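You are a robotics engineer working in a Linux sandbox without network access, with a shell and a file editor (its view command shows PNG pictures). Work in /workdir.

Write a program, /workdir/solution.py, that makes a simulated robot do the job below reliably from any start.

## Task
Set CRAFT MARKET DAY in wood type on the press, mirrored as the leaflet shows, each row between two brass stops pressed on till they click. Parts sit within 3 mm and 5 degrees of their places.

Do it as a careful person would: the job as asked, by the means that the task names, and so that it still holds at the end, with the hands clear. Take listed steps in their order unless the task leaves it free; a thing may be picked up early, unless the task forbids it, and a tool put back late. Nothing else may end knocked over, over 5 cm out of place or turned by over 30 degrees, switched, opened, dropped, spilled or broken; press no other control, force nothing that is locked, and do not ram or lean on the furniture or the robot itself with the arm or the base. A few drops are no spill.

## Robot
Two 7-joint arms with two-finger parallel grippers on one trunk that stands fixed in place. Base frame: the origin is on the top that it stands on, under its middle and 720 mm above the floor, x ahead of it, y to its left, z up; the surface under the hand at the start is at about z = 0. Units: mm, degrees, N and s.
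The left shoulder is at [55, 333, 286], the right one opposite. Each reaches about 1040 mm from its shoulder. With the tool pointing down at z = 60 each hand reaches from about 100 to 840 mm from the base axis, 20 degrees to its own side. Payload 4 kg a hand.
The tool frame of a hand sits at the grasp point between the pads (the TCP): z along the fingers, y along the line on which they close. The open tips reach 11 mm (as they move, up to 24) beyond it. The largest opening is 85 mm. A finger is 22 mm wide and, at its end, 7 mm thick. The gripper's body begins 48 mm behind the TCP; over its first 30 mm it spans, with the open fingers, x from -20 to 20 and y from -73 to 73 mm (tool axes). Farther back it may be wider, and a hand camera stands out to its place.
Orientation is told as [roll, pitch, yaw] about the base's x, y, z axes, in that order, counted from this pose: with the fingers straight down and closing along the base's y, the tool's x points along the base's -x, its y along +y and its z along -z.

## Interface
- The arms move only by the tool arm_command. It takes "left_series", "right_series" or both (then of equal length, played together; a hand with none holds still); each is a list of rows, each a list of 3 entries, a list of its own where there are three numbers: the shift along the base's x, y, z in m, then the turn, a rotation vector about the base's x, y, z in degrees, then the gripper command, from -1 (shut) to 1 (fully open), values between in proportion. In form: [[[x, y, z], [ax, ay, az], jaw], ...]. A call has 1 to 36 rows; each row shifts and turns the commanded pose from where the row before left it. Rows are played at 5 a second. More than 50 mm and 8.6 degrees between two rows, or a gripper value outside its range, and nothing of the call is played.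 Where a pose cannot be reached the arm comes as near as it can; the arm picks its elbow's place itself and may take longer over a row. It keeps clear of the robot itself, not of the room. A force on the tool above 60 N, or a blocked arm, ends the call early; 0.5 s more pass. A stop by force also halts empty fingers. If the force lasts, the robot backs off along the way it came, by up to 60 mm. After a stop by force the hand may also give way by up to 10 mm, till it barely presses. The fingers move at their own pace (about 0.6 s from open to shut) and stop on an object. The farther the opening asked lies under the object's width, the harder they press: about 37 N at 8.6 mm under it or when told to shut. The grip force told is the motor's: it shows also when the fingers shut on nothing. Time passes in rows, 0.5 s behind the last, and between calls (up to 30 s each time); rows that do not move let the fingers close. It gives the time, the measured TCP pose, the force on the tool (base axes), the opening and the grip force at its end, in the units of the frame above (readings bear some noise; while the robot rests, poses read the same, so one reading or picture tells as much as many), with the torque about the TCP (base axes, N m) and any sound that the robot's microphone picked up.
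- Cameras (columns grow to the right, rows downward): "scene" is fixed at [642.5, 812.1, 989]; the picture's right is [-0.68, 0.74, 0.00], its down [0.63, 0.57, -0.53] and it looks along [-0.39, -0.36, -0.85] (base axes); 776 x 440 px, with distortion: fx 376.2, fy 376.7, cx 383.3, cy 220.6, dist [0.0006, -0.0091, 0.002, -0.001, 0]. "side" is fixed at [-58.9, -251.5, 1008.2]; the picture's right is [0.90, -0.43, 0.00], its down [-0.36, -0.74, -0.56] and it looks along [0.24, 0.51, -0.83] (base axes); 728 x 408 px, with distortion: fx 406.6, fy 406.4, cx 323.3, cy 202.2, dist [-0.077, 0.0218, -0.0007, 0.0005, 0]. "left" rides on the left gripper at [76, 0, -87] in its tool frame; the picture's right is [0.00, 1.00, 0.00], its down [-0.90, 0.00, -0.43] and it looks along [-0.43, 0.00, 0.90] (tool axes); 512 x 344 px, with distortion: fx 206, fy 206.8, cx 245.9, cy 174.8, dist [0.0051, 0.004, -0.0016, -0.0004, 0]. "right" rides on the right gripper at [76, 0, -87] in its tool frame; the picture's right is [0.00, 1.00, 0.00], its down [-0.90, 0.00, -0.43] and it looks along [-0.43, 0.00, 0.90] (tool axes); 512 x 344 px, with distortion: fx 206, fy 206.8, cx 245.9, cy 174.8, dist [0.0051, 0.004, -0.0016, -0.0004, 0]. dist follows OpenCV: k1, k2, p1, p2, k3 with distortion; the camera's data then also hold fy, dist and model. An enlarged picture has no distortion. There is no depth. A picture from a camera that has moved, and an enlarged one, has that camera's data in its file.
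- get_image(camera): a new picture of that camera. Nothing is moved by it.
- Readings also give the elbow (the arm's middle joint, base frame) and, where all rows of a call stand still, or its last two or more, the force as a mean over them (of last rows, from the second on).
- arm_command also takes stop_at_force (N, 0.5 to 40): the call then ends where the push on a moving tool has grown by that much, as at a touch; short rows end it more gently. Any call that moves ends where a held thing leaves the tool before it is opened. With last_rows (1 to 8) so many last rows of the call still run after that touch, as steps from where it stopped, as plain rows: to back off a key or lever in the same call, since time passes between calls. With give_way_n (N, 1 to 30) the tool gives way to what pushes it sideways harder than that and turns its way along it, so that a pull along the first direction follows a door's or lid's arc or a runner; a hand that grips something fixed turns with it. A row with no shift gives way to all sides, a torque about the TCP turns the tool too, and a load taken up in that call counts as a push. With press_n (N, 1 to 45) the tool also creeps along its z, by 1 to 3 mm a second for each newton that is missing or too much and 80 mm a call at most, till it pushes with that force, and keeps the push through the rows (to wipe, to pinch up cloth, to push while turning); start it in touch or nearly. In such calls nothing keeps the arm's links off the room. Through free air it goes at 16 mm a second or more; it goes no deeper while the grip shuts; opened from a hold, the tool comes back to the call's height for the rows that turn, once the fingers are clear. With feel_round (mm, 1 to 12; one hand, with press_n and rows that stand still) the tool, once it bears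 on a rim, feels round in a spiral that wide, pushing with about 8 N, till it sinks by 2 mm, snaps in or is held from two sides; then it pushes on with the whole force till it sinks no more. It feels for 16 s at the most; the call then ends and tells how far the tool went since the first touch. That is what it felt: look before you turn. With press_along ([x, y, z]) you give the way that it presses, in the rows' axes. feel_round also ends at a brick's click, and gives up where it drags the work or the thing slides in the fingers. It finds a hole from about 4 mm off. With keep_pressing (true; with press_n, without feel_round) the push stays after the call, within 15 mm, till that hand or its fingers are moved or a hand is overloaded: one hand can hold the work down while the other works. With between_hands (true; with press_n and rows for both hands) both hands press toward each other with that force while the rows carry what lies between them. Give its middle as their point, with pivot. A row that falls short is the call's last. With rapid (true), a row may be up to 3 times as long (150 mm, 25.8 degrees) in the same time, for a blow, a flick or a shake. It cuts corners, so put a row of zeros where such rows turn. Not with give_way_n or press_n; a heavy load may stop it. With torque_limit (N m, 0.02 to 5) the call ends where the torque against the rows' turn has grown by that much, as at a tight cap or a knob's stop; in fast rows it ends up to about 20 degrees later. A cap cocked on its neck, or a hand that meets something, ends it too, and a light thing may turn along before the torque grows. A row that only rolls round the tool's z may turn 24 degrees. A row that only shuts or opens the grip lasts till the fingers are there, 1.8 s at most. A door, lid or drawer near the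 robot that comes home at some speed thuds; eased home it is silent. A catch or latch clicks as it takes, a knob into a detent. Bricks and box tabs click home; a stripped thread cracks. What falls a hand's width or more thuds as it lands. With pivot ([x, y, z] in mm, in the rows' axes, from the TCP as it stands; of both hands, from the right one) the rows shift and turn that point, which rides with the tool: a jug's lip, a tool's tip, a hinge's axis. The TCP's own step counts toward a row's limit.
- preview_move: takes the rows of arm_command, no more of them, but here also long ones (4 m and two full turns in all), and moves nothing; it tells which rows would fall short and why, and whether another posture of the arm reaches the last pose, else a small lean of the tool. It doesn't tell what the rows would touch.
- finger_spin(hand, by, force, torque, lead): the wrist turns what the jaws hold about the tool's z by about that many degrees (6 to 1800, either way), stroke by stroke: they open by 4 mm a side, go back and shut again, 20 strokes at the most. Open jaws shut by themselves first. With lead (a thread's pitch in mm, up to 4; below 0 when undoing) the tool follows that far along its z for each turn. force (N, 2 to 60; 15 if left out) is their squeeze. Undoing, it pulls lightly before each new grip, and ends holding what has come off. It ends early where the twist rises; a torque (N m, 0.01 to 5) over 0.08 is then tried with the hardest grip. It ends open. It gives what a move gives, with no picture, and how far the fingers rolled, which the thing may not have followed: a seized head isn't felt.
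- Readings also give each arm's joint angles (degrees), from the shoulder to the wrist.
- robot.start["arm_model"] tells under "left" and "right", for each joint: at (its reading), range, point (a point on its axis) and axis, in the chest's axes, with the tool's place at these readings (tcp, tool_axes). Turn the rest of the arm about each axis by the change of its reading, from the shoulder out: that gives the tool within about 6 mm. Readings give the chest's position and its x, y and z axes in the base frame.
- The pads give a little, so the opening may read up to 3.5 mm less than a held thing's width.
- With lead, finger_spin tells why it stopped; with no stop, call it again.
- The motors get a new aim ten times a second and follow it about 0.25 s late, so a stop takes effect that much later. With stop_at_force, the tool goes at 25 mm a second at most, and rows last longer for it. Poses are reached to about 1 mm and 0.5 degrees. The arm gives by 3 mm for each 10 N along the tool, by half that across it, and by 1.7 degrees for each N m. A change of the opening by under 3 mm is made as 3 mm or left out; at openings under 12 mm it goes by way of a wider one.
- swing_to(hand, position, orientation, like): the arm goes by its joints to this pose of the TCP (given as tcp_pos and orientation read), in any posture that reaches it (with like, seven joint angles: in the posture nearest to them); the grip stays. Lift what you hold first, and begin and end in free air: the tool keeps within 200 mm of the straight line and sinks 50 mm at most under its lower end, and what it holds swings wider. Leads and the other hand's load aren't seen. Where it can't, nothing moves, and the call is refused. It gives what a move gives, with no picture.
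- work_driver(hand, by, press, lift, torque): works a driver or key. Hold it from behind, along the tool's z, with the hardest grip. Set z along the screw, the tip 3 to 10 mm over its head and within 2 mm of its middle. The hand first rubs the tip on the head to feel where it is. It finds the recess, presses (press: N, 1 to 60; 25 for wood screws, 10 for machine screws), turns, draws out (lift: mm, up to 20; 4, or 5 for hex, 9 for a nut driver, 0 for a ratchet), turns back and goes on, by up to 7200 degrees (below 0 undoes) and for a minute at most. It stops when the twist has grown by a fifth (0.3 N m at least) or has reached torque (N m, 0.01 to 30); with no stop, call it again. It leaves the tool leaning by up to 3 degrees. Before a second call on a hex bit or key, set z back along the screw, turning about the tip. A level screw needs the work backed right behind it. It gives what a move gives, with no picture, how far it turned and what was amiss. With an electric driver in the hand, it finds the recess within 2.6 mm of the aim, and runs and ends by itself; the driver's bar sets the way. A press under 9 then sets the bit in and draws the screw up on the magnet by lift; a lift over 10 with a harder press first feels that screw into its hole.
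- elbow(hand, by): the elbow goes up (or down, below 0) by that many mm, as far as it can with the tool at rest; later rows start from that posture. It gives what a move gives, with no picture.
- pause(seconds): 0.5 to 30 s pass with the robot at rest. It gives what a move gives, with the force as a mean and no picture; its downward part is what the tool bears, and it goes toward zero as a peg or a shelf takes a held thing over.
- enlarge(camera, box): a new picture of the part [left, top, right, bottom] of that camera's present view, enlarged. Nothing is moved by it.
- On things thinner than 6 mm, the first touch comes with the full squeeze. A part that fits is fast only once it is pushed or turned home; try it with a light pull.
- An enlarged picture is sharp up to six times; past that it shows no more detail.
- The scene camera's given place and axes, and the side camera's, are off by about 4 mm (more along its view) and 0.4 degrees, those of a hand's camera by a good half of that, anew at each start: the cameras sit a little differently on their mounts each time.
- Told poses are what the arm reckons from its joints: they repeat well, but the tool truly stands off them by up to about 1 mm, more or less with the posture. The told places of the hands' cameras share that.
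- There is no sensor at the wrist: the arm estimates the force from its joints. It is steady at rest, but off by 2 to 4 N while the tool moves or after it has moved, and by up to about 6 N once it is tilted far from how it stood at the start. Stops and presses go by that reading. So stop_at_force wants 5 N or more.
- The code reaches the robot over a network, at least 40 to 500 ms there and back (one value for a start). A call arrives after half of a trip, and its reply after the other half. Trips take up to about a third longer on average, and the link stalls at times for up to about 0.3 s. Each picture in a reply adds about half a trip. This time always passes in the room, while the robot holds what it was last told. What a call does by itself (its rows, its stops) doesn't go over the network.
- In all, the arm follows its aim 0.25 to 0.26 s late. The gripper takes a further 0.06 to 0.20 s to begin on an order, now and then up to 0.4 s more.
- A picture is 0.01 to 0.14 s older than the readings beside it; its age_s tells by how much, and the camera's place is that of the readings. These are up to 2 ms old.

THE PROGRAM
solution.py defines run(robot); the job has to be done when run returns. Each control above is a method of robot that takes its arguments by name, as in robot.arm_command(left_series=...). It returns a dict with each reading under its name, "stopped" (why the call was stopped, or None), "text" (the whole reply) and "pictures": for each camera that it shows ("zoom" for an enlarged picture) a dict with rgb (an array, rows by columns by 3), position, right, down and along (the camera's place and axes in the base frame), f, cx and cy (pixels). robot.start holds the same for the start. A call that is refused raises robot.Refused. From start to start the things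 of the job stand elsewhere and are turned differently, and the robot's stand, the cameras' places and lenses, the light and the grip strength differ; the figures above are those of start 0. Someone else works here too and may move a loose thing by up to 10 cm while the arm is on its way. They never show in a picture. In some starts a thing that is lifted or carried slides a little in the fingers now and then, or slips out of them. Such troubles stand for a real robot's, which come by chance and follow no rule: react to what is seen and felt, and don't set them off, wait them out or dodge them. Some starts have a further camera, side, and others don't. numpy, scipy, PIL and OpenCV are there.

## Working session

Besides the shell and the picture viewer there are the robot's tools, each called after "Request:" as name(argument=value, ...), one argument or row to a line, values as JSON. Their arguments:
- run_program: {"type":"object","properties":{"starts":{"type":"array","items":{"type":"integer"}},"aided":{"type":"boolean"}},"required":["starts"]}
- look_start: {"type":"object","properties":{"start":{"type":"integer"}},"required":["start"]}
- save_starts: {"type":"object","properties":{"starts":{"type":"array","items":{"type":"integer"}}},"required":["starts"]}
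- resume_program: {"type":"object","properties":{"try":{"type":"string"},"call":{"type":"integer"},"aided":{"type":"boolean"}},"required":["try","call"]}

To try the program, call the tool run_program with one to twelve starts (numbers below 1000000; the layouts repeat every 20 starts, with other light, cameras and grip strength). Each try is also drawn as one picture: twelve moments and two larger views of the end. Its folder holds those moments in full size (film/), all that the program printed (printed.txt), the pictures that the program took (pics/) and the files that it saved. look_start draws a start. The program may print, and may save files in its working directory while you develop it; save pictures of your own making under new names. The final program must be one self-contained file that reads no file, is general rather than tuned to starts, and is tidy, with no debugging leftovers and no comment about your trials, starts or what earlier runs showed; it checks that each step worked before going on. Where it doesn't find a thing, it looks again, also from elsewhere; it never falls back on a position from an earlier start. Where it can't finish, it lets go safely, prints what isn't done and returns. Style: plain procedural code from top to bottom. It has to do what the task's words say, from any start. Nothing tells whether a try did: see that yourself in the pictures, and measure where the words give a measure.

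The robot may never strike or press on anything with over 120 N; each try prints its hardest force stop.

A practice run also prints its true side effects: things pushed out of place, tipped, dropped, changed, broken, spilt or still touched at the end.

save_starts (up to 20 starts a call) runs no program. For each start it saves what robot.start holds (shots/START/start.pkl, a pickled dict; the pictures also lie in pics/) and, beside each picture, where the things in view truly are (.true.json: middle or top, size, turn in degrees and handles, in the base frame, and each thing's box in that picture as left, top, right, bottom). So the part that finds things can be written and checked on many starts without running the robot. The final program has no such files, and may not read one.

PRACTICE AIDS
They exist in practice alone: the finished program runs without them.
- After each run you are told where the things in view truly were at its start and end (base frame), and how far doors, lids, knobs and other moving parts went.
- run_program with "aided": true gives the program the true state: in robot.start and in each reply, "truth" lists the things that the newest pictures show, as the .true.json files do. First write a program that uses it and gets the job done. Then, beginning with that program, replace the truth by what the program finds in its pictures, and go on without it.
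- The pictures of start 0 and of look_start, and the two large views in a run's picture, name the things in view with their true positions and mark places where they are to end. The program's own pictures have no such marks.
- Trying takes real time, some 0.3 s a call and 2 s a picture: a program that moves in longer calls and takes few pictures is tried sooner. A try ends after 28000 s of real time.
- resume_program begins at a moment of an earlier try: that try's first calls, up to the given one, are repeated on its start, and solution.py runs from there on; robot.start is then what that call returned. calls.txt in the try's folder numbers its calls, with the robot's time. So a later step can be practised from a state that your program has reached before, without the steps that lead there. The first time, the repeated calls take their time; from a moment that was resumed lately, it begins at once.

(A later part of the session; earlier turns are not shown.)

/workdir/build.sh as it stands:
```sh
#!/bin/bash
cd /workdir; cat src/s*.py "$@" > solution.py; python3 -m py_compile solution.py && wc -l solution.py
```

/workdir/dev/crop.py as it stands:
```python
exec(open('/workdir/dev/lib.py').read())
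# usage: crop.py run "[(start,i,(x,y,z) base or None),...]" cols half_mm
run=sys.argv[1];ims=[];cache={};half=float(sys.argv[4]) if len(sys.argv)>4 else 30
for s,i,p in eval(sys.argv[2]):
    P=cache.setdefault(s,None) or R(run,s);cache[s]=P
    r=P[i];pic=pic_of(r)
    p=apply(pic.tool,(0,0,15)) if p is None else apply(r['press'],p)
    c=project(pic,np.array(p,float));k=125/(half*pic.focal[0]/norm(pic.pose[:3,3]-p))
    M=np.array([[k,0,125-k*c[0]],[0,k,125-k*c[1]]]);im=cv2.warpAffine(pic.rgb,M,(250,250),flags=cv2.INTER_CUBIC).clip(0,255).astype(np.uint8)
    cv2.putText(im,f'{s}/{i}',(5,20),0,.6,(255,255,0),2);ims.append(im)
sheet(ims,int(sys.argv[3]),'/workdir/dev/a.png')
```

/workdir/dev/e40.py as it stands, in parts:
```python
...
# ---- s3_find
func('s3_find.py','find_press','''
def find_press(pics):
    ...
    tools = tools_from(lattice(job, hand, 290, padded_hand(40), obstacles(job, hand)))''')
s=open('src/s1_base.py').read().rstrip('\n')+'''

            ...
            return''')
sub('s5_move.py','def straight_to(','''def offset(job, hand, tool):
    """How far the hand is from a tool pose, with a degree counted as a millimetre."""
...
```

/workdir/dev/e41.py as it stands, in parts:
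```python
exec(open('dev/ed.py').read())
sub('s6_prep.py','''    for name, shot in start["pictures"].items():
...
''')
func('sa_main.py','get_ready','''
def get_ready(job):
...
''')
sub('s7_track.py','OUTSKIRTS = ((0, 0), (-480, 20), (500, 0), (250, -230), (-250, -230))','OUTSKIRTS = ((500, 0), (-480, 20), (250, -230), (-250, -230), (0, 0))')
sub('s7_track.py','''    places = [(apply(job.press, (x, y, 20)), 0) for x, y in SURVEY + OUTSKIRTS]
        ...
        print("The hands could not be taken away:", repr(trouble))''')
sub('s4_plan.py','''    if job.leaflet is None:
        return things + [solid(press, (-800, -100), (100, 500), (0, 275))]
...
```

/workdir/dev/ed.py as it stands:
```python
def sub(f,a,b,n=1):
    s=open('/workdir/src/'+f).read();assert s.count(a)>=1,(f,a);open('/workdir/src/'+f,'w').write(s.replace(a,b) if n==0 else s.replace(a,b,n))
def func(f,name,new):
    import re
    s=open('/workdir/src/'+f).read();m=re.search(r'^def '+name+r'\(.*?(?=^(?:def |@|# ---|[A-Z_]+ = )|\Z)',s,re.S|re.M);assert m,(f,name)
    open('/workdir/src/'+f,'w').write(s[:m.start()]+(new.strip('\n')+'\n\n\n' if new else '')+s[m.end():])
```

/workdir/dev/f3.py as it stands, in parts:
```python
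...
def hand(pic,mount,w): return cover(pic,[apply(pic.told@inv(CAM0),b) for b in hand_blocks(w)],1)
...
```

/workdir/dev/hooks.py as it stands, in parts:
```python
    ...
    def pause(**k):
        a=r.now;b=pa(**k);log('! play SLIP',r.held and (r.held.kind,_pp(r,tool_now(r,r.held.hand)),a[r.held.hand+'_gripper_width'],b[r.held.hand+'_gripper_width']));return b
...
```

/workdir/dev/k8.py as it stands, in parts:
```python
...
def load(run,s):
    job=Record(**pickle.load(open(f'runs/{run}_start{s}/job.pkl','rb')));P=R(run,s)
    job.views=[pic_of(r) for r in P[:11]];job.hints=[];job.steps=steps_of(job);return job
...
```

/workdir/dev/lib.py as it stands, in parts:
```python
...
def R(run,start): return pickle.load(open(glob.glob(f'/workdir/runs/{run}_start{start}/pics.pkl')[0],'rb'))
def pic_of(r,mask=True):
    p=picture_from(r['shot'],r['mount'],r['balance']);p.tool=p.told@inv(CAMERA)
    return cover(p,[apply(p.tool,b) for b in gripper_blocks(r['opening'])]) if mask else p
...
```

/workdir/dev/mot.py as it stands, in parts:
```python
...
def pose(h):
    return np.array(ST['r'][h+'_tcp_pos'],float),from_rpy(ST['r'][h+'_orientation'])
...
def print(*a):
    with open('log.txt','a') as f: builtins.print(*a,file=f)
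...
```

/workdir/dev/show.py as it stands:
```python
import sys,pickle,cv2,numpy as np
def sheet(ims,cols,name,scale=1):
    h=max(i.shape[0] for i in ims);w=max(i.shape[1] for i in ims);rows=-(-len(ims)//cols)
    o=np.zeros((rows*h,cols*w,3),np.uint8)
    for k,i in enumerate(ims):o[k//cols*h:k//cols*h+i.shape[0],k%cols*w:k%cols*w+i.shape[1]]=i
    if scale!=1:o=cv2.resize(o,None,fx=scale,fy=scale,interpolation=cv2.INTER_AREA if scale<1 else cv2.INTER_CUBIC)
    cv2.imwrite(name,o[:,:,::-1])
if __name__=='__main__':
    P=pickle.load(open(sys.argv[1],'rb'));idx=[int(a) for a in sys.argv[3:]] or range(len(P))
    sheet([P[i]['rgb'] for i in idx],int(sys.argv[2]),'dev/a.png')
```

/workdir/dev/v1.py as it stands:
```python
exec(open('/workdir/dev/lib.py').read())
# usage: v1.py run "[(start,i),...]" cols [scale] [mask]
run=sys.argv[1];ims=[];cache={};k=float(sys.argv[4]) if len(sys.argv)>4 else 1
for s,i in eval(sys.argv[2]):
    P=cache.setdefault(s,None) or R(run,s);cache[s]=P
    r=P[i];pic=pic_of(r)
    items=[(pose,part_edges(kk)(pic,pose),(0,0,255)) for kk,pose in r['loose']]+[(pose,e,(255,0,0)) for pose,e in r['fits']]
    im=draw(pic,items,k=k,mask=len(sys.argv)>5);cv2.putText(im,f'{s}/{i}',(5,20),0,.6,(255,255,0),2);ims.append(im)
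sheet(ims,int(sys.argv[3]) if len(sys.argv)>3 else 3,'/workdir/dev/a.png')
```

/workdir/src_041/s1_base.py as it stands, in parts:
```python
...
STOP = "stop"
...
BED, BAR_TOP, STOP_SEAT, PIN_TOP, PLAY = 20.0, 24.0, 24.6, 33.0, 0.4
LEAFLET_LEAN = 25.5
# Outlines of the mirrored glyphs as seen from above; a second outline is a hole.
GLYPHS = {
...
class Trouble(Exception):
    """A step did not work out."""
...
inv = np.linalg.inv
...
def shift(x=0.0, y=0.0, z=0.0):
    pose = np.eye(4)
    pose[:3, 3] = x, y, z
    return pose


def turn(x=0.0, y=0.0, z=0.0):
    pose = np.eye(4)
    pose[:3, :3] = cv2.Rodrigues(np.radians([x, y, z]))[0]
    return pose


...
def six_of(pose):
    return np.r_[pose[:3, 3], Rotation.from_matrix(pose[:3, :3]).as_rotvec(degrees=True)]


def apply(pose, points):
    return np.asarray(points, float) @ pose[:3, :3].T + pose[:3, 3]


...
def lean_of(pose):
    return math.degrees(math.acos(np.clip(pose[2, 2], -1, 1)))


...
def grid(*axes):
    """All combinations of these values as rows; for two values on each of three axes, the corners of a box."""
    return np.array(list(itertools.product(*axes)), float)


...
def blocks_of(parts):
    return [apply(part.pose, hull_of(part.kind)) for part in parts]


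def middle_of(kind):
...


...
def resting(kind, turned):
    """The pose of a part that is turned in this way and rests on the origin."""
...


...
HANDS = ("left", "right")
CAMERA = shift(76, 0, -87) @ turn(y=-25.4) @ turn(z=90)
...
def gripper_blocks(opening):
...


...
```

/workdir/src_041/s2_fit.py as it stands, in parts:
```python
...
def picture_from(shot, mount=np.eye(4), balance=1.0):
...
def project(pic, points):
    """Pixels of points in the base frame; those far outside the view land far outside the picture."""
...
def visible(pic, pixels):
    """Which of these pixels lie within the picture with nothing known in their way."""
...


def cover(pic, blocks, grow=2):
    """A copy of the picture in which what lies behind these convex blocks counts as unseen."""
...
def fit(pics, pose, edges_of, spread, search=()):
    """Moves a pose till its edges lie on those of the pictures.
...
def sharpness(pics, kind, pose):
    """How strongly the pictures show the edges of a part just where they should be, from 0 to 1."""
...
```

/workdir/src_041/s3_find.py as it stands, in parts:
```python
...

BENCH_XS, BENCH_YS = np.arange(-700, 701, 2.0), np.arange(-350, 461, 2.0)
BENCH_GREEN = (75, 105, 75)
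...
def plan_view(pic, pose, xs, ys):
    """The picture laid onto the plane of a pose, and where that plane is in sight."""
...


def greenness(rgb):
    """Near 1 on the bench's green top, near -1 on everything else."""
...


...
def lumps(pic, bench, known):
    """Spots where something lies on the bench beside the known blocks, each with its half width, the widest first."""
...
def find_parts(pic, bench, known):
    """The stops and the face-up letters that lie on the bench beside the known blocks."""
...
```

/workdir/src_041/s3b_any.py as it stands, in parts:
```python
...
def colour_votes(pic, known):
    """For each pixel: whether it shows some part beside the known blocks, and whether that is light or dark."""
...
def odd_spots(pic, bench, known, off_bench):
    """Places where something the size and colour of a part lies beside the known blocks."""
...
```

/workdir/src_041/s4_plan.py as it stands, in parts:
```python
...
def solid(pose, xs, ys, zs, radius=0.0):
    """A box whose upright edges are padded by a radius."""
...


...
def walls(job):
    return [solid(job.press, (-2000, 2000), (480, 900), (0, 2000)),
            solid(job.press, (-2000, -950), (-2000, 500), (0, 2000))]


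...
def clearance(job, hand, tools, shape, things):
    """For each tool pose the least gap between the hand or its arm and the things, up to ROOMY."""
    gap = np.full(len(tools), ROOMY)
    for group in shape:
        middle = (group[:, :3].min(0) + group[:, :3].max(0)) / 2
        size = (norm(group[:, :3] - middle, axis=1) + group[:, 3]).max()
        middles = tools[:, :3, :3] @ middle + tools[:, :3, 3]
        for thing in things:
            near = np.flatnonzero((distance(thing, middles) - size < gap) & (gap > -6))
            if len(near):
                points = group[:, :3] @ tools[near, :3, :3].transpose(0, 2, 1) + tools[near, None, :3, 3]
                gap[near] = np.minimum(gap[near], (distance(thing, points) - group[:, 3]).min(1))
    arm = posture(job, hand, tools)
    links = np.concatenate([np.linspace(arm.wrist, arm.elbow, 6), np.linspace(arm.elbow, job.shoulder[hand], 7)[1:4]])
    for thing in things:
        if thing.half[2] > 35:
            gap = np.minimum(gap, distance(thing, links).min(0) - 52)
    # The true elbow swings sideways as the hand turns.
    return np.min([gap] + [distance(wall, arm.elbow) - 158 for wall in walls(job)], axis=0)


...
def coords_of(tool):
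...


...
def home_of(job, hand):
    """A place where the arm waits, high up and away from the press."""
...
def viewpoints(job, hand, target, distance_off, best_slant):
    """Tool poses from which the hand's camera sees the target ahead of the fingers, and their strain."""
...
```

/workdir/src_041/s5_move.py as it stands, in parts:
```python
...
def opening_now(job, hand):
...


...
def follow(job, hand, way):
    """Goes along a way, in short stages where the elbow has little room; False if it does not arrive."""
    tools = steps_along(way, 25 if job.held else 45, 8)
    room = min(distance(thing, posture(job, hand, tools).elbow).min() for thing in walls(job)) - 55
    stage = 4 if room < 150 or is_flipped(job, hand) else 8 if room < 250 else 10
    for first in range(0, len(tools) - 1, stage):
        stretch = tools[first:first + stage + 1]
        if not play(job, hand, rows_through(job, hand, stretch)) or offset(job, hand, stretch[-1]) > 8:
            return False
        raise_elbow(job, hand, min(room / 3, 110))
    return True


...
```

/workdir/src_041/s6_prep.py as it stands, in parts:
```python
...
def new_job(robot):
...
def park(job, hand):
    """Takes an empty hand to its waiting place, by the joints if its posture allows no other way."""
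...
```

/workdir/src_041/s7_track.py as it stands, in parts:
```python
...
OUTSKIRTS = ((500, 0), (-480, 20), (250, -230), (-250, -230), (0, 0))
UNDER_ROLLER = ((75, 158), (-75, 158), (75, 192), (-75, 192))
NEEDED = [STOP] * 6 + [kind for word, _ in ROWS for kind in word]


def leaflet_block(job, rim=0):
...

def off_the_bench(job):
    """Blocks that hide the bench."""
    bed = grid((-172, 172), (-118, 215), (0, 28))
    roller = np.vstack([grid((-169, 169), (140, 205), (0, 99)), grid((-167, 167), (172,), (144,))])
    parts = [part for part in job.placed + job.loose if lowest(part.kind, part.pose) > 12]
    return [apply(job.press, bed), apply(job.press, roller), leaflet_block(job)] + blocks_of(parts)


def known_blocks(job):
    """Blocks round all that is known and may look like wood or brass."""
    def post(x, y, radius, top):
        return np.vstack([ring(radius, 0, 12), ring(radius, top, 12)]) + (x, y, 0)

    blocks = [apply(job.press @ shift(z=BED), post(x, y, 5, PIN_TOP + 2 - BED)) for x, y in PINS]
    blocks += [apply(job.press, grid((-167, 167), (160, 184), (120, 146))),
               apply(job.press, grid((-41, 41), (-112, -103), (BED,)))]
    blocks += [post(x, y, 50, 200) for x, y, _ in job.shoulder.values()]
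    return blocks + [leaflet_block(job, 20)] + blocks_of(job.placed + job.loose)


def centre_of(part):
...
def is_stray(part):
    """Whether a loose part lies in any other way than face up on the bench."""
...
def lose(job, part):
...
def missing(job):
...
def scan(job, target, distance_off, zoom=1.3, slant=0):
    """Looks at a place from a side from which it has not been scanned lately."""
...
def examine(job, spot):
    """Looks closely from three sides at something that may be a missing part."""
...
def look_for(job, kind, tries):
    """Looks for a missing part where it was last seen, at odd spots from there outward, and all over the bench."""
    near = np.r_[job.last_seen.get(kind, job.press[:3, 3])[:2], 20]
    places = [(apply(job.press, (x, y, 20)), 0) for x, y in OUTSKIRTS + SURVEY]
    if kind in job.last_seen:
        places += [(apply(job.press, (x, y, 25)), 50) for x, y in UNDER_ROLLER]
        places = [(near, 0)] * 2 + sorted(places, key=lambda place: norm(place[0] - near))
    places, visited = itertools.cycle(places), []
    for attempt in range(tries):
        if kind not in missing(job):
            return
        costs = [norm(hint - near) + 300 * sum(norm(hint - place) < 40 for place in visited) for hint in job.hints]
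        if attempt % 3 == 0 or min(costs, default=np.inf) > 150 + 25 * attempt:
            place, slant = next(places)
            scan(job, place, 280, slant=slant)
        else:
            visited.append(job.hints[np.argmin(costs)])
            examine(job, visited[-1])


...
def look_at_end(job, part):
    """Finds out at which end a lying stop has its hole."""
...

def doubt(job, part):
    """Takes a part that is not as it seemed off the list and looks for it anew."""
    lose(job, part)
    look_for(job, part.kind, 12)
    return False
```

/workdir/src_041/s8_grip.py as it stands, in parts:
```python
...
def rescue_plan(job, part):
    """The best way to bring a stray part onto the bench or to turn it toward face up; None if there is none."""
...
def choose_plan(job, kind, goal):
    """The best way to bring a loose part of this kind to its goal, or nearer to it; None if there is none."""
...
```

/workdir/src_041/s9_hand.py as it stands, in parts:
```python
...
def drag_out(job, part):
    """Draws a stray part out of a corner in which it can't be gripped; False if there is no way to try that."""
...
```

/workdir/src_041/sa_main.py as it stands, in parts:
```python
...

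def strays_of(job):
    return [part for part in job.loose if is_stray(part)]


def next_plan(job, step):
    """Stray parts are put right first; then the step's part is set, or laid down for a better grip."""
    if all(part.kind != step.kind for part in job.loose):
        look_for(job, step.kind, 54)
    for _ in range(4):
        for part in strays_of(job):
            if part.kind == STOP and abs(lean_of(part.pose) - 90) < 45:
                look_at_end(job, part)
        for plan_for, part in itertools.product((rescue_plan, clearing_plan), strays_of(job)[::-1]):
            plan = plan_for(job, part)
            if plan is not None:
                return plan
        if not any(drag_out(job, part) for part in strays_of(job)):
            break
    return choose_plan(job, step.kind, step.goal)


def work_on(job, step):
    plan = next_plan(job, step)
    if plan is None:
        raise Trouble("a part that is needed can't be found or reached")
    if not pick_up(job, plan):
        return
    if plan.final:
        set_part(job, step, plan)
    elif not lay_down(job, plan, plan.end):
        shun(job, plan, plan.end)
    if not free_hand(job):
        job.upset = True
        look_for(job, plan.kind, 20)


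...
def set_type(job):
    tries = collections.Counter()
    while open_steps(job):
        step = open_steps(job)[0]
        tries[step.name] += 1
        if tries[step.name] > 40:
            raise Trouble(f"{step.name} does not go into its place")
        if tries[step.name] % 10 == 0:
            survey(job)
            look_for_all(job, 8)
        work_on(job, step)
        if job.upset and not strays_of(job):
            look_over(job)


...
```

View /workdir/dev/a.png

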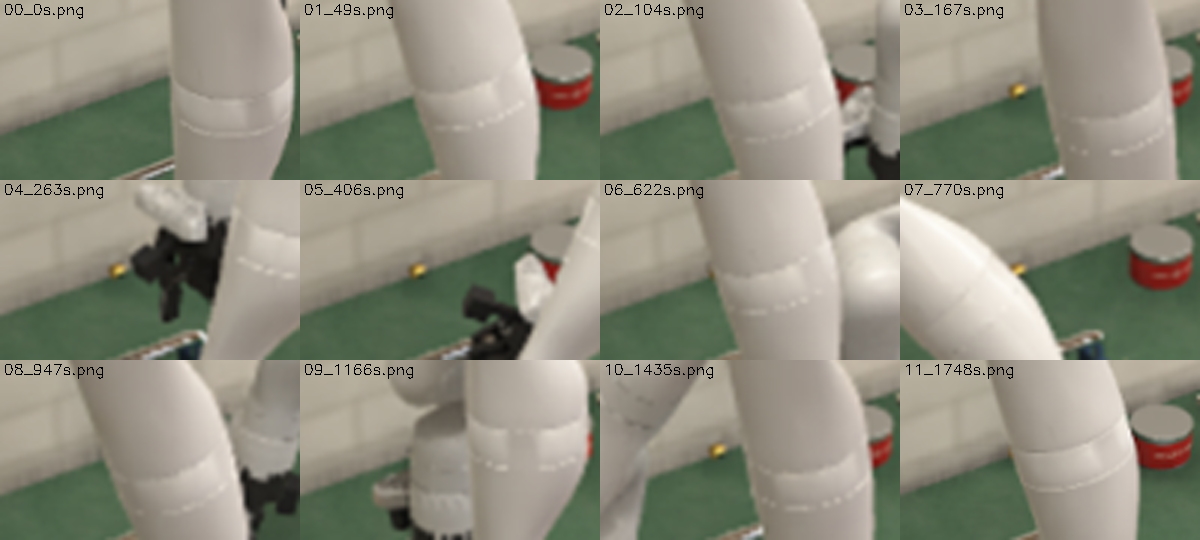

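```bash
cd /workdir && cat dev/t_resume.py dev/t_r2.py | cut -c1-220; echo ----; cat dev/t_drop.py | cut -c1-220; tail -3 runs/041_start121/calls.txt; awk '$2>270 && $2<276' runs/041_start121/calls.txt
```

```text
def _resume(robot,run,start,npics,until,kind,seen):
    now=robot.start
    robot.start=_pk.load(open(f'/workdir/shots/{start}/start.pkl','rb'))
    job=new_job(robot)
    st=_pk.load(open(f'/workdir/runs/{run}_start{start}/job.pkl','rb'));P=_pk.load(open(f'/workdir/runs/{run}_start{start}/pics.pkl','rb'))
    vars(job).update(st);job.now=robot.pause(seconds=0.5)
    for h in HANDS: job.opening[h]=0 if opening_now(job,h)<5 else opening_now(job,h)
    for r in P[:npics]:
        p=picture_from(r['shot'],r['mount'],r['balance']);p.tool=p.told@inv(CAMERA);job.views.append(cover(p,[apply(p.tool,b) for b in gripper_blocks(r['opening'])]))
    r=P[npics];job.loose=[Record(kind=k,pose=p,range=150.) for k,p in r['loose']]
    job.placed=[Record(**vars(s),pose=s.goal) for s in job.steps[:len(r['placed'])]]
    n=len(job.placed)+until;globals()["open_steps"]=lambda job:[s for s in job.steps[:n] if all(s.name!=p.name for p in job.placed)]
    job.home={h:home_of(job,h) for h in HANDS};job.last_seen[kind]=apply(job.press,seen);job.upset=True
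    look_for(job,kind,20)
    try: set_type(job)
    except Trouble as t: print('Gave up',t)
    for h in HANDS: park(job,h)


def _resume2(robot):
    robot.start=_pk.load(open('/workdir/shots/87/start.pkl','rb'))
    job=new_job(robot);P=_pk.load(open('/workdir/runs/035_start87/pics.pkl','rb'));r=P[-1]
    job.press,job.leaflet=r['press'],r['leaflet'];job.loose=[Record(kind=k,pose=p,range=150.) for k,p in r['loose']]
    job.now=robot.pause(seconds=0.5);job.home={h:home_of(job,h) for h in HANDS}
    log('now',job.now['left_joint angles'])
    if abs(job.now['left_joint angles'][2])<115:
        print(go_to(job,'left',job.press@tools_from([(114,-260,178,-75,30,0)])[0]))
    park(job,'left');print(job.now['left_joint angles'],job.now['left_tcp_pos'])
_run=_resume2
----


import random as _rnd
_carry=carry;_DR=dict(n=0,rng=None)
def carry(job,plan,pose):
    if _DR['rng'] is None: _DR['rng']=_rnd.Random(int(job.robot.start['pictures']['scene']['rgb'].sum()))
    g=_DR['rng'];last=_DR.get('last')
    if plan.final and _DR['n']<_NDROP and g.random()<_PDROP and last!=len(job.placed):
        hand=plan.hand;here=tool_now(job,hand);goal=raised(plan.kind,pose)@plan.grip
        for _ in range(8):
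            s=g.choice([g.uniform(0.05,0.5),g.uniform(0.5,1.0)]);t=(goal if s>.5 else here).copy();t[:3,3]=here[:3,3]+s*(goal-here)[:3,3]+(0,0,g.uniform(10,25))
            u=t@turn(y=g.choice([-1,1])*g.uniform(15,40))
            if np.isfinite(strain(job,hand,[np.array([t,u])],loaded_shape(plan),obstacles(job,hand))).all() and travel(job,hand,t,loaded_shape(plan),climb=60):
                move(job,hand,u);_DR['n']+=1;_DR['last']=len(job.placed)
                set_opening(job,hand,plan.span+8);job.now=job.robot.pause(seconds=0.5);set_opening(job,hand,0)
                log('!DROP',plan.kind,_pp(job,tool_now(job,hand)));return False
    return _carry(job,plan,pose)
_NDROP,_PDROP=8,0.55
1267 1743.9 s arm_command
1268 1747.2 s arm_command
1269 1748.2 s arm_command
172 270.2 s preview_move
173 272.2 s arm_command
174 272.3 s enlarge
175 274.9 s arm_command
176 275.1 s preview_move
```

```bash
cd /workdir && cat > dev/m6.py <<'E'
exec(open('/workdir/dev/lib.py').read())
import warnings;warnings.simplefilter('ignore')
for run,s in (('041',121),('041',108),('041',126),('041',136),('039',113)):
    job=Record(**pickle.load(open(f'runs/{run}_start{s}/job.pkl','rb')));job.views=[pic_of(r) for r in R(run,s)[:11]];job.hints=[]
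    print(s,coords_of(job.press).round()[:4],'leaflet',six_of(inv(job.press)@job.leaflet).round())
    for y in (330,400):
        print('  views',y,[(x,[round(float(viewpoints(job,h,apply(job.press,(x,y,20)),280,sl)[1].min()),1) for h in HANDS for sl in (30,)]) for x in (-250,-100,50,200,350)])
    out=[]
    for x in (-100,50,200):
        for y,yaw in ((470,0),(468,30),(400,60),(300,0)):
            part=Record(kind=STOP,pose=job.press@shift(x,y)@turn(z=yaw)@resting(STOP,turn(y=90)),range=np.inf);job.loose.append(part)
            p=rescue_plan(job,part);job.loose.pop();out.append(f'{x},{y},{yaw}:'+(f'{p.cost:.1f}{p.hand[0]}' if p else 'NONE'))
    print('  ',' '.join(out))
E
time python3 dev/m6.py 2>&1 | cut -c1-260
```

```text
121 [240. 300.   0.  90.] leaflet [-348.  198.    0.    0.    0.   15.]
  views 330 [(-250, [inf, inf]), (-100, [0.0, 0.0]), (50, [0.0, 0.0]), (200, [0.0, 0.0]), (350, [0.0, 0.0])]
  views 400 [(-250, [inf, inf]), (-100, [0.0, 0.0]), (50, [0.0, 0.0]), (200, [0.0, 0.0]), (350, [0.0, 0.0])]
   -100,470,0:NONE -100,468,30:NONE -100,400,60:12.4l -100,300,0:6.3r 50,470,0:14.6r 50,468,30:NONE 50,400,60:11.6l 50,300,0:6.2l 200,470,0:NONE 200,468,30:NONE 200,400,60:11.5l 200,300,0:5.9l
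108 [290. 350.   0.  90.] leaflet [-432.  225.    0.    0.    0.   -5.]
  views 330 [(-250, [inf, inf]), (-100, [0.0, 0.0]), (50, [0.0, 0.0]), (200, [0.0, 0.0]), (350, [0.0, 0.0])]
  views 400 [(-250, [inf, inf]), (-100, [0.0, 0.0]), (50, [0.0, 0.0]), (200, [0.0, 0.0]), (350, [0.0, 0.0])]
   -100,470,0:NONE -100,468,30:NONE -100,400,60:11.8l -100,300,0:6.3l 50,470,0:NONE 50,468,30:NONE 50,400,60:11.6l 50,300,0:6.0l 200,470,0:13.8r 200,468,30:NONE 200,400,60:11.4l 200,300,0:5.8l
126 [ 290. -351.    0.   90.] leaflet [-308.  258.    0.    0.    0.    6.]
  views 330 [(-250, [inf, inf]), (-100, [inf, 2.0]), (50, [0.0, 0.0]), (200, [0.1, 0.0]), (350, [inf, 0.0])]
  views 400 [(-250, [inf, inf]), (-100, [inf, 1.4]), (50, [0.0, 0.0]), (200, [0.4, 0.0]), (350, [inf, 0.0])]
   -100,470,0:NONE -100,468,30:NONE -100,400,60:NONE -100,300,0:NONE 50,470,0:NONE 50,468,30:NONE 50,400,60:11.7r 50,300,0:6.0r 200,470,0:NONE 200,468,30:NONE 200,400,60:11.5r 200,300,0:5.8r
136 [350.  11.   0.   0.] leaflet [-416.  234.    0.    0.    0.    7.]
  views 330 [(-250, [inf, inf]), (-100, [0.1, 0.0]), (50, [0.0, 0.0]), (200, [0.0, 0.8]), (350, [4.8, 4.2])]
  views 400 [(-250, [inf, inf]), (-100, [0.0, 0.0]), (50, [0.0, 0.0]), (200, [0.0, 0.6]), (350, [inf, 2.7])]
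   -100,470,0:14.1r -100,468,30:NONE -100,400,60:12.8r -100,300,0:6.0l 50,470,0:16.7r 50,468,30:NONE 50,400,60:12.7l 50,300,0:11.6l 200,470,0:NONE 200,468,30:NONE 200,400,60:14.8l 200,300,0:12.1l
113 [290. 299.   0.  90.] leaflet [-428.  213.    0.    0.    0.    3.]
  views 330 [(-250, [inf, inf]), (-100, [0.0, 0.0]), (50, [0.0, 0.0]), (200, [0.0, 0.0]), (350, [0.0, 0.0])]
  views 400 [(-250, [inf, inf]), (-100, [0.0, 0.0]), (50, [0.0, 0.0]), (200, [0.0, 0.0]), (350, [0.0, 0.0])]
   -100,470,0:NONE -100,468,30:NONE -100,400,60:11.8l -100,300,0:5.9l 50,470,0:NONE 50,468,30:NONE 50,400,60:11.6l 50,300,0:6.1l 200,470,0:15.0r 200,468,30:NONE 200,400,60:11.5l 200,300,0:6.0r
real	1m32.827s
user	1m32.664s
sys	0m0.260s
```

Request:
save_starts(
  starts=[121],
)

```text
shots/121: start.pkl, pics/000_scene.true.json, pics/000_right.true.json, pics/000_left.true.json, pics/000_side.true.json
```

```bash
cd /workdir && cat > dev/t_state.py <<'E'


def _state_of(robot,run,start,npics):
    robot.start=_pk.load(open(f'/workdir/shots/{start}/start.pkl','rb'))
    job=new_job(robot)
    st=_pk.load(open(f'/workdir/runs/{run}_start{start}/job.pkl','rb'));P=_pk.load(open(f'/workdir/runs/{run}_start{start}/pics.pkl','rb'))
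    vars(job).update(st);job.now=robot.pause(seconds=0.5)
    for h in HANDS: job.opening[h]=0 if opening_now(job,h)<5 else opening_now(job,h)
    for r in P[:npics]:
        p=picture_from(r['shot'],r['mount'],r['balance']);p.tool=p.told@inv(CAMERA);job.views.append(cover(p,[apply(p.tool,b) for b in gripper_blocks(r['opening'])]))
    r=P[npics-1];job.loose=[Record(kind=k,pose=p,range=150.) for k,p in r['loose']]
    job.placed=[Record(**vars(s),pose=s.goal) for s in job.steps[:len(r['placed'])]]
    job.home={h:home_of(job,h) for h in HANDS}
    return job
E
cat > dev/t_r3.py <<'E'
def _run(robot):
    job=_state_of(robot,'041',121,31)
    for x in (50,200): scan(job,apply(job.press,(x,380,20)),280,slant=30)
    for h in list(job.hints):
        if apply(inv(job.press),h)[1]>400 and missing(job): examine(job,h)
    for p in job.loose:
        if p.kind==STOP: print(six_of(inv(job.press)@p.pose@middle_of(STOP)),lean_of(p.pose))
    for h in HANDS: park(job,h)
E
./build.sh dev/hooks.py dev/t_state.py dev/t_r3.py
```

```text
2390 solution.py
```

Request:
resume_program(
  try="041_start121",
  call=174,
  aided=true,
)

```text
start 121: the program ran to its end; ended at 284 s after 10 calls; force stops 0; side effects: none; picture: runs/043_start121/film.png
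truly, at the start (base frame, mm): wooden letter c middle [31.0, 657.0, 12.0], turned -109.0 degrees; wooden letter r middle [241.0, -167.0, 12.0], turned -57.0 degrees; wooden letter a middle [309.0, 669.0, 12.0], turned -62.0 degrees; wooden letter f middle [115.0, -161.0, 12.0], turned -93.0 degrees; wooden letter t middle [31.0, 565.0, 12.0], turned -101.0 degrees; wooden letter m middle [72.0, -93.0, 12.0], turned -65.0 degrees; wooden letter a middle [326.0, 753.0, 12.0], turned -90.0 degrees; wooden letter r middle [297.0, -90.0, 12.0], turned 156.0 degrees; wooden letter k middle [230.0, 693.0, 12.0], turned -70.0 degrees; wooden letter e middle [446.0, 66.0, 12.0], turned -129.0 degrees; wooden letter t middle [312.0, 589.0, 12.0], turned -127.0 degrees; wooden letter d middle [214.0, -9.0, 12.0], turned -83.0 degrees; wooden letter a middle [107.0, 38.0, 12.0], turned -97.0 degrees; wooden letter y middle [131.0, 607.0, 12.0], turned -85.0 degrees; brass stop middle [179.0, 82.0, 7.0], turned -104.0 degrees; brass stop middle [226.0, 93.0, 7.0], turned -93.0 degrees
truly, at the end (base frame, mm): wooden letter c middle [31.0, 657.0, 12.0], turned -109.0 degrees; wooden letter r middle [241.0, -167.0, 12.0], turned -57.0 degrees; wooden letter a middle [309.0, 669.0, 12.0], turned -62.0 degrees; wooden letter f middle [115.0, -161.0, 12.0], turned -93.0 degrees; wooden letter t middle [31.0, 565.0, 12.0], turned -101.0 degrees; wooden letter m middle [72.0, -93.0, 12.0], turned -65.0 degrees; wooden letter a middle [326.0, 753.0, 12.0], turned -90.0 degrees; wooden letter r middle [297.0, -90.0, 12.0], turned 156.0 degrees; wooden letter k middle [230.0, 693.0, 12.0], turned -70.0 degrees; wooden letter e middle [446.0, 66.0, 12.0], turned -129.0 degrees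; wooden letter t middle [312.0, 589.0, 12.0], turned -127.0 degrees; wooden letter d middle [214.0, -9.0, 12.0], turned -83.0 degrees; wooden letter a middle [107.0, 38.0, 12.0], turned -97.0 degrees; wooden letter y middle [131.0, 607.0, 12.0], turned -85.0 degrees; brass stop middle [179.0, 82.0, 7.0], turned -104.0 degrees; brass stop middle [226.0, 93.0, 7.0], turned -93.0 degrees
[-236.29  -94.38    6.96   -0.     -0.01   -0.  ] 0.008006565081462441
[-224.53   40.43    6.95    0.     -0.01    0.  ] 0.010915558488933209
[206.73 -15.1    7.02  -0.     0.    -0.  ] 0.002056400983904766
[-215.89 -146.66    5.43    0.      0.      0.  ] 0.0024633868743985203
[217.34 -61.77   6.9    0.    -0.     0.  ] 0.003930554577170626
```

```bash
cd /workdir && cut -c1-170 runs/043_start121/log.txt; python3 dev/v1.py 043 "[(121,0),(121,1)]" 2 1
```

```text
[  86.5  172 p0] ! play SLIP None
[ 276.6  174 p0]    travel left [186. 343. 136. -15.  50.   0.] True [  56.   63.   30.   59.   19.   83. -117.] 
[ 276.6  175 p1]  scan [ 50. 380.  20.] True ['stop'] 19 [[-180.0, 312.0], [516.0, 202.0]]
[ 278.4  176 p1]    travel left [322. 309. 136. -30.  50.  -0.] True [  66.   67.   28.   49.   21.   87. -114.] 
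[ 278.4  177 p2]  scan [200. 380.  20.] True ['stop'] 19 [[-180.0, 312.0], [516.0, 202.0]]
[ 284.1  180 p2]    travel left [-359.   97.  310.  -40.    0.    0.] True [-25.  19.  36.  86. -12.  79.  12.] 
[ 284.1  180 p2] END
```

View /workdir/dev/a.png

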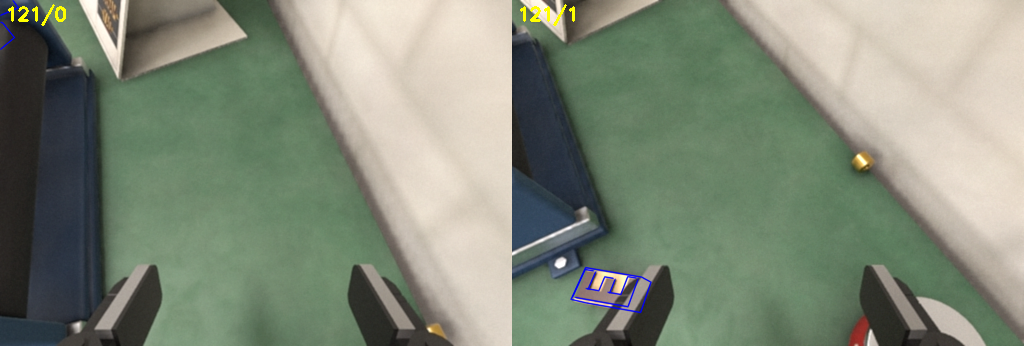

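```bash
cd /workdir && cat > dev/m7.py <<'E'
exec(open('/workdir/dev/lib.py').read())
P=R('043',121);ims=[]
for r in P:
    pic=pic_of(r);xs,ys=np.arange(20,260,.5),np.arange(400,540,.5)
    rgb,seen=plan_view(pic,r['press'],xs,ys);im=rgb.clip(0,255).astype(np.uint8).copy()
    for y in (460,480,500): im[int((y-400)*2),::4]=(255,0,0)
    ims.append(im[::-1].copy())
    g=greenness(rgb)>0;print([float(ys[np.nonzero(g[:,k])[0].max()]) for k in range(0,480,60) if g[:,k].any()])
pic=pic_of(P[1]);press=P[1]['press']
best=max(((*fit([pic],press@shift(x,y,z)@turn(z=yaw)@resting(STOP,turn(y=90)),stop_outline,(5,5,1,3,3,15),[(0,8,2),(1,8,2)]),) for x in (130,140,150) for y in (475,485) for z in (0,) for yaw in (0,30,150)),key=lambda t:sharpness([pic],STOP,t[0]))
print(six_of(inv(press)@best[0]@middle_of(STOP)),best[1],(inv(press)@best[0])[:3,2], apply(inv(press),pic.pose[:3,3]))
sheet(ims,2,'dev/a.png')
E
python3 dev/m7.py
```

```text
[486.0, 485.0, 485.5, 485.5, 485.5, 485.0, 485.0, 446.0]
[486.0, 485.5, 486.0, 486.0, 486.0, 485.5, 485.5, 473.5]
[130.   475.    10.   -23.51  87.75  23.51] 0.0 [0.87 0.5  0.  ] [338.25 299.61 249.59]
```

View /workdir/dev/a.png

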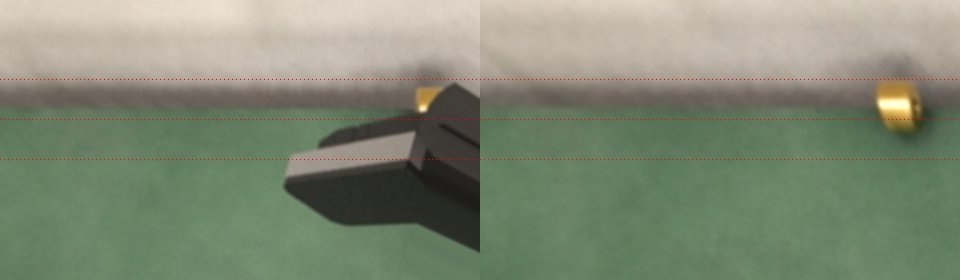

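```bash
cd /workdir && cat > dev/m8.py <<'E'
exec(open('/workdir/dev/lib.py').read())
xs,ys=np.arange(-100,380,20.),np.arange(400,600,1.)
for d in sorted(glob.glob('runs/041_start*')+glob.glob('runs/039_start*')):
    P=pickle.load(open(d+'/pics.pkl','rb'));press=P[-1]['press'];found=[]
    for r in P[6:]:
        pic=pic_of(r)
        if not visible(pic,project(pic,apply(press,np.c_[xs,0*xs+490,0*xs]))[None]).any() or pic.pose[2,3]<230: continue
        rgb,seen=plan_view(pic,press,xs,ys);g=greenness(rgb)>0
        for k in range(len(xs)):
            if seen[:130,k].all() and g[:30,k].all(): found.append((xs[k],ys[np.nonzero(g[:,k])[0].max()]))
    f=np.array(found).reshape(-1,2)
    print(d[-3:],len(f),np.percentile(f[:,1],[25,50,75]) if len(f) else '',end=' | ')
E
python3 dev/m8.py
```

```text
100 0  | 101 0  | 102 0  | 103 0  | 104 0  | 105 0  | 106 0  | 107 0  | 111 0  | 113 0  | 116 1 [457. 457. 457.] | 118 0  | 108 0  | 109 0  | 110 0  | 112 0  | 114 0  | 115 0  | 117 0  | 119 0  | 121 104 [485. 486. 486.] | 126 0  | 136 0  | 138 0  | 
```

```bash
cd /workdir && cat > dev/m8.py <<'E'
exec(open('/workdir/dev/lib.py').read())
xs,ys=np.arange(-100,330,20.),np.arange(380,600,1.)
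for s in range(20):
    st=pickle.load(open(f'shots/{s}/start.pkl','rb'));c=[d for d in glob.glob('runs/04[1]_start*')+glob.glob('runs/039_start*') if int(d.split('start')[1])%20==s]
    press=pickle.load(open(c[0]+'/job.pkl','rb'))['press'];out=[]
    for n,shot in st['pictures'].items():
        pic=picture_from(shot);rgb,seen=plan_view(pic,press,xs,ys);g=greenness(rgb)>0
        f=[ys[np.nonzero(g[:,k])[0].max()] for k in range(len(xs)) if seen[:150,k].all() and g[:50,k].all()]
        if len(f)>3: out.append(f'{n[:2]}{np.median(f):.0f}')
    print(s,*out,end=' | ')
E
python3 dev/m8.py
```

```text
0 ri480 si485 | 1 ri490 si491 | 2 sc491 ri491 si484 | 3 sc484 ri487 le484 si481 | 4 sc479 ri479 si492 | 5 sc504 ri493 le489 si484 | 6 sc490 ri463 le486 si496 | 7 ri487 le476 si489 | 8 sc496 ri490 le491 si498 | 9 ri485 si486 | 10 sc485 ri478 | 11 sc475 ri494 | 12 ri482 si488 | 13 sc480 ri494 si481 | 14 sc468 ri478 le474 | 15 sc497 ri488 le480 si487 | 16 sc498 ri491 si451 | 17 sc486 ri482 le485 si483 | 18 sc487 si470 | 19 sc481 ri485 le479 si500 | 
```

```bash
cd /workdir && cat > dev/e44.py <<'E'
exec(open('dev/ed.py').read())
sub('s1_base.py','LEAFLET_LEAN = 25.5\n','LEAFLET_LEAN, WALL = 25.5, 488.0\n')
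sub('s4_plan.py','''    return [solid(job.press, (-2000, 2000), (480, 900), (0, 2000)),
            solid(job.press, (-2000, -950), (-2000, 500), (0, 2000))]''','''    return [solid(job.press, (-2000, 2000), (WALL, 900), (0, 2000)),
            solid(job.press, (-2000, -958), (-2000, WALL), (0, 2000))]''')
sub('s4_plan.py','arm.elbow) - 158','arm.elbow) - 166')
sub('s5_move.py','for thing in walls(job)) - 55','for thing in walls(job)) - 63')
sub('s3_find.py','np.arange(-350, 461, 2.0)','np.arange(-350, WALL + 20, 2.0)')
sub('s7_track.py','def off_the_bench(','''def wall_blocks(job):
    return [apply(job.press, grid((x, x + 100), (WALL - 2,), (0, 80))) for x in range(-800, 800, 100)]


def off_the_bench(''')
sub('s7_track.py','leaflet_block(job)] + blocks_of(parts)','leaflet_block(job)] + wall_blocks(job) + blocks_of(parts)')
sub('s7_track.py','[leaflet_block(job, 20)] + blocks_of(job.placed + job.loose)','[leaflet_block(job, 20)] + wall_blocks(job) + blocks_of(job.placed + job.loose)')
E
python3 dev/e44.py; cat > dev/m9.py <<'E'
exec(open('/workdir/dev/lib.py').read())
job=Record(**pickle.load(open('runs/041_start121/job.pkl','rb')))
P=R('043',121);ims=[]
for r in P:
    pic=pic_of(r);job.loose=[Record(kind=k,pose=p) for k,p in r['loose']]
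    v=colour_votes(pic,[])[...,0];ims.append(np.uint8(np.repeat((v*127+128)[...,None],3,2)))
    print('hints',[apply(inv(job.press),h).round() for h in odd_spots(pic,job.press,known_blocks(job),off_the_bench(job))])
    print('lumps',[((inv(job.press)@s)[:2,3].round(),round(float(d),1)) for s,d in lumps(pic,job.press,off_the_bench(job))], [(p.kind,six_of(inv(job.press)@p.pose)) for p in find_parts(pic,job.press,off_the_bench(job))])
    print(pic.rgb[50,450],pic.rgb[160,352],pic.rgb[150,370])
sheet(ims,2,'dev/a.png')
E
python3 dev/m9.py
```

```text
hints [array([-180.,  312.,   22.])]
lumps [] []
[231.35 219.37 202.33] [106.93  98.72  90.04] [192.28 181.48 167.93]
hints [array([240., 462.,  22.])]
lumps [(array([-168.,  312.]), 33.2), (array([226., 198.]), 12.0), (array([194., 176.]), 6.6), (array([370., 368.]), 5.3)] []
[222.04 209.66 193.16] [275.79 243.66 166.72] [183.47 176.79 165.57]
```

View /workdir/dev/a.png

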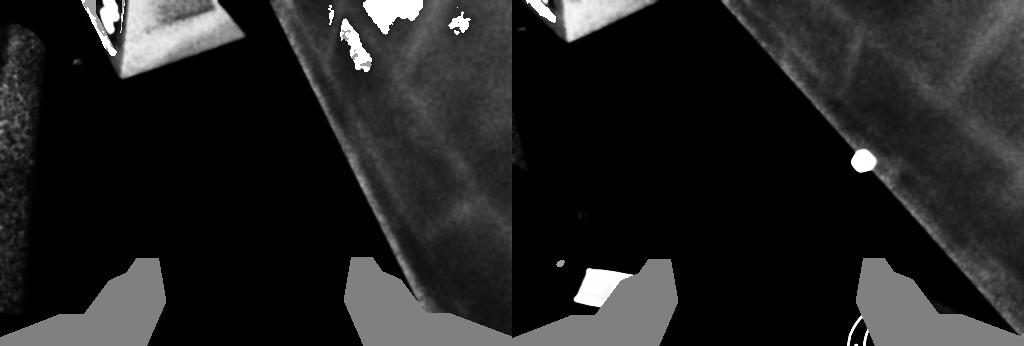

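```bash
cd /workdir && cat > dev/e45.py <<'E'
exec(open('dev/ed.py').read())
sub('s7_track.py','''UNDER_ROLLER = ((75, 158), (-75, 158), (75, 192), (-75, 192))
''','''UNDER_ROLLER = ((75, 158), (-75, 158), (75, 192), (-75, 192))
BEHIND_PRESS = ((0, 380), (250, 380))
''')
sub('s7_track.py','''for x, y in UNDER_ROLLER]
''','''for x, y in UNDER_ROLLER]
        places += [(apply(job.press, (x, y, 20)), 25) for x, y in BEHIND_PRESS]
''')
sub('sa_main.py','look_for(job, step.kind, 54)','look_for(job, step.kind, 60)')
E
python3 dev/e45.py; cat > dev/t_r3.py <<'E'
def _run(robot):
    job=_state_of(robot,'041',121,31)
    job.last_seen[STOP]=apply(job.press,(200,380,20));look_for(job,STOP,12)
    globals()["open_steps"]=lambda job:[s for s in job.steps[:1] if all(s.name!=p.name for p in job.placed)]
    try: set_type(job)
    except Trouble as t: print('Gave up',t)
    for p in job.loose:
        if p.kind==STOP: print(six_of(inv(job.press)@p.pose@middle_of(STOP)).round(),round(lean_of(p.pose)))
    for h in HANDS: park(job,h)
E
./build.sh dev/hooks.py dev/t_state.py dev/t_r3.py
```

```text
2397 solution.py
```

Request:
resume_program(
  try="041_start121",
  call=174,
  aided=true,
)

```text
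start 121: the program ran to its end; ended at 321 s after 40 calls; force stops 0; side effects: none; picture: runs/044_start121/film.png
truly, at the start (base frame, mm): wooden letter c middle [31.0, 657.0, 12.0], turned -109.0 degrees; wooden letter r middle [241.0, -167.0, 12.0], turned -57.0 degrees; wooden letter a middle [309.0, 669.0, 12.0], turned -62.0 degrees; wooden letter f middle [115.0, -161.0, 12.0], turned -93.0 degrees; wooden letter t middle [31.0, 565.0, 12.0], turned -101.0 degrees; wooden letter m middle [72.0, -93.0, 12.0], turned -65.0 degrees; wooden letter a middle [326.0, 753.0, 12.0], turned -90.0 degrees; wooden letter r middle [297.0, -90.0, 12.0], turned 156.0 degrees; wooden letter k middle [230.0, 693.0, 12.0], turned -70.0 degrees; wooden letter e middle [446.0, 66.0, 12.0], turned -129.0 degrees; wooden letter t middle [312.0, 589.0, 12.0], turned -127.0 degrees; wooden letter d middle [214.0, -9.0, 12.0], turned -83.0 degrees; wooden letter a middle [107.0, 38.0, 12.0], turned -97.0 degrees; wooden letter y middle [131.0, 607.0, 12.0], turned -85.0 degrees; brass stop middle [179.0, 82.0, 7.0], turned -104.0 degrees; brass stop middle [226.0, 93.0, 7.0], turned -93.0 degrees
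truly, at the end (base frame, mm): wooden letter c middle [31.0, 657.0, 12.0], turned -109.0 degrees; wooden letter r middle [241.0, -167.0, 12.0], turned -57.0 degrees; wooden letter a middle [309.0, 669.0, 12.0], turned -62.0 degrees; wooden letter f middle [115.0, -161.0, 12.0], turned -93.0 degrees; wooden letter t middle [31.0, 565.0, 12.0], turned -101.0 degrees; wooden letter m middle [72.0, -93.0, 12.0], turned -65.0 degrees; wooden letter a middle [326.0, 753.0, 12.0], turned -90.0 degrees; wooden letter r middle [297.0, -90.0, 12.0], turned 156.0 degrees; wooden letter k middle [230.0, 693.0, 12.0], turned -70.0 degrees; wooden letter e middle [446.0, 66.0, 12.0], turned -129.0 degrees; wooden letter t middle [312.0, 589.0, 12.0], turned -127.0 degrees; wooden letter d middle [214.0, -9.0, 12.0], turned -83.0 degrees; wooden letter a middle [107.0, 38.0, 12.0], turned -97.0 degrees; wooden letter y middle [131.0, 607.0, 12.0], turned -85.0 degrees; brass stop middle [179.0, 82.0, 7.0], turned -104.0 degrees; brass stop middle [312.0, 210.0, 32.0], turned -122.0 degrees
[-236.  -94.    7.   -0.   -0.   -0.] 0
[-225.   40.    7.    0.   -0.    0.] 0
[-216. -147.    5.    0.    0.    0.] 0
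[217. -62.   7.   0.  -0.   0.] 0
[235. 480.   7.   0.  -0.  -0.] 0
```

```bash
cd /workdir && grep -v "travel\|elbow\|    fit" runs/044_start121/log.txt | cut -c1-170 | head -20; python3 dev/crop.py 044 "[(121,i,(235,480,10)) for i in range(3)]" 3 30
```

```text
[  86.5    1 p0] ! play SLIP None
[ 277.4    5 p1]  scan [200. 380.  20.] True [] 20 [[516.0, 202.0]]
[ 277.4    5 p1] STEP the right stop of CRAFT
[ 277.4    6 p1]  plan stop right 0.44 20 [ 0.  0. 27.  0.  0.  0.] [207. -15.  27.  30.   0.   0.] [90. 72. 52.  0.  0.  0.]
[ 291.1   16 p2]   again stop [ 0.37  1.44  0.19 -0.01  0.02 -0.  ]
[ 294.6   18 p2]     play right {'stop_at_force': 8} [-1.1   0.24 -0.38] [-2.1, -1.1, -0.2] 28.0 []
[ 297.4   21 p2]   picked True 19.6 [-0.98 -0.14  1.05 -0.29 -0.12  0.15]
[ 299.5   25 p4]     held [-0.14  0.18 -0.1  -0.17 -0.16 -0.  ] 1.0
[ 299.5   25 p4]   sight [ 0.83  0.25  0.   -0.2   0.08  0.03] in hand [-0.77  0.13  1.15 -0.12 -0.28  0.15]
[ 302.0   28 p4]     play right {'stop_at_force': 8} [ 2.16 -0.23 11.69] [0.9, -0.2, -2.1] 19.6 []
[ 306.0   32 p4]     play right {'press_n': 9} [-0.64  0.07  0.59] [-1.8, -2.1, 9.1] 19.6 []
[ 309.1   36 p5]   in_place stop True [0. 0. 0. 0. 0. 0.]
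[ 314.1   40 p5]     play right {'press_n': 25} [ 0.16  1.07 10.39] [-4.0, -6.6, 24.3] 0.0 ['heard: snap']
[ 321.4   45 p5] END
```

View /workdir/dev/a.png

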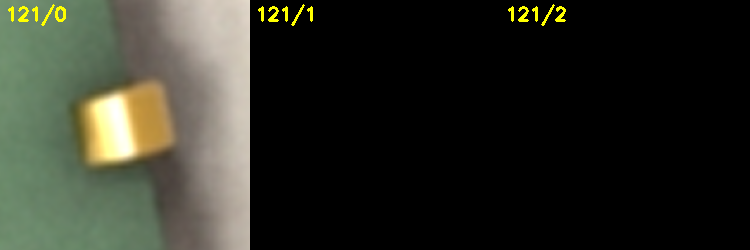

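```bash
cd /workdir && cat > dev/e46.py <<'E'
exec(open('dev/ed.py').read())
func('s7_track.py','doubt','''
def doubt(job, part):
    """Takes a part that is not as it seemed off the list and looks for it anew, first from close by."""
    lose(job, part)
    scan(job, centre_of(part), 190, 2.2)
    look_for(job, part.kind, 12)
    return False
''')
func('sa_main.py','strays_of','''
def awkward_parts(job, kind=None):
    """The stray parts, and with them all loose parts of this kind."""
    return [part for part in job.loose if is_stray(part) or part.kind == kind]


def freeing_plan(job, kind):
    """A plan for an awkward part or for what lies in its way; where there is none, it is drawn out of its corner."""
    for _ in range(4):
        for part in awkward_parts(job):
            if part.kind == STOP and abs(lean_of(part.pose) - 90) < 45:
                look_at_end(job, part)
        for plan_for, part in itertools.product((rescue_plan, clearing_plan), awkward_parts(job, kind)[::-1]):
            plan = plan_for(job, part)
            if plan is not None:
                return plan
        if not any(drag_out(job, part) for part in awkward_parts(job, kind)):
            break
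    return None
''')
func('sa_main.py','next_plan','''
def next_plan(job, step):
    """Stray parts are put right first; then the step's part is set, or laid down for a better grip."""
    for cornered in (None, step.kind, step.kind):
        if all(part.kind != step.kind for part in job.loose):
            look_for(job, step.kind, 60)
        plan = freeing_plan(job, cornered) or choose_plan(job, step.kind, step.goal)
        if plan is not None:
            return plan
        # A part for which there is no grip may lie otherwise than it seemed from afar.
        for part in [part for part in job.loose if part.kind == step.kind]:
            doubt(job, part)
    raise Trouble(f"{step.name} can't be found or reached")
''')
sub('sa_main.py','''    if plan is None:
        raise Trouble("a part that is needed can't be found or reached")
''','')
sub('sa_main.py','not strays_of(job)','not awkward_parts(job)')
E
python3 dev/e46.py; python3 dev/unused.py; cat > dev/t_r3.py <<'E'
def _run(robot):
    job=_state_of(robot,'041',121,31)
    job.last_seen[STOP]=apply(job.press,(200,380,20));look_for(job,STOP,12)
    keep=job.steps[:3]+job.steps[-3:]
    globals()["open_steps"]=lambda job:[s for s in keep if all(s.name!=p.name for p in job.placed)]
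    try: set_type(job)
    except Trouble as t: print('Gave up',t)
    for p in job.loose:
        if p.kind==STOP: print(six_of(inv(job.press)@p.pose@middle_of(STOP)).round(),round(lean_of(p.pose)))
    for h in HANDS: park(job,h)
E
./build.sh dev/hooks.py dev/t_state.py dev/t_r3.py
```

```text
unused global _
unused def run
2410 solution.py
```

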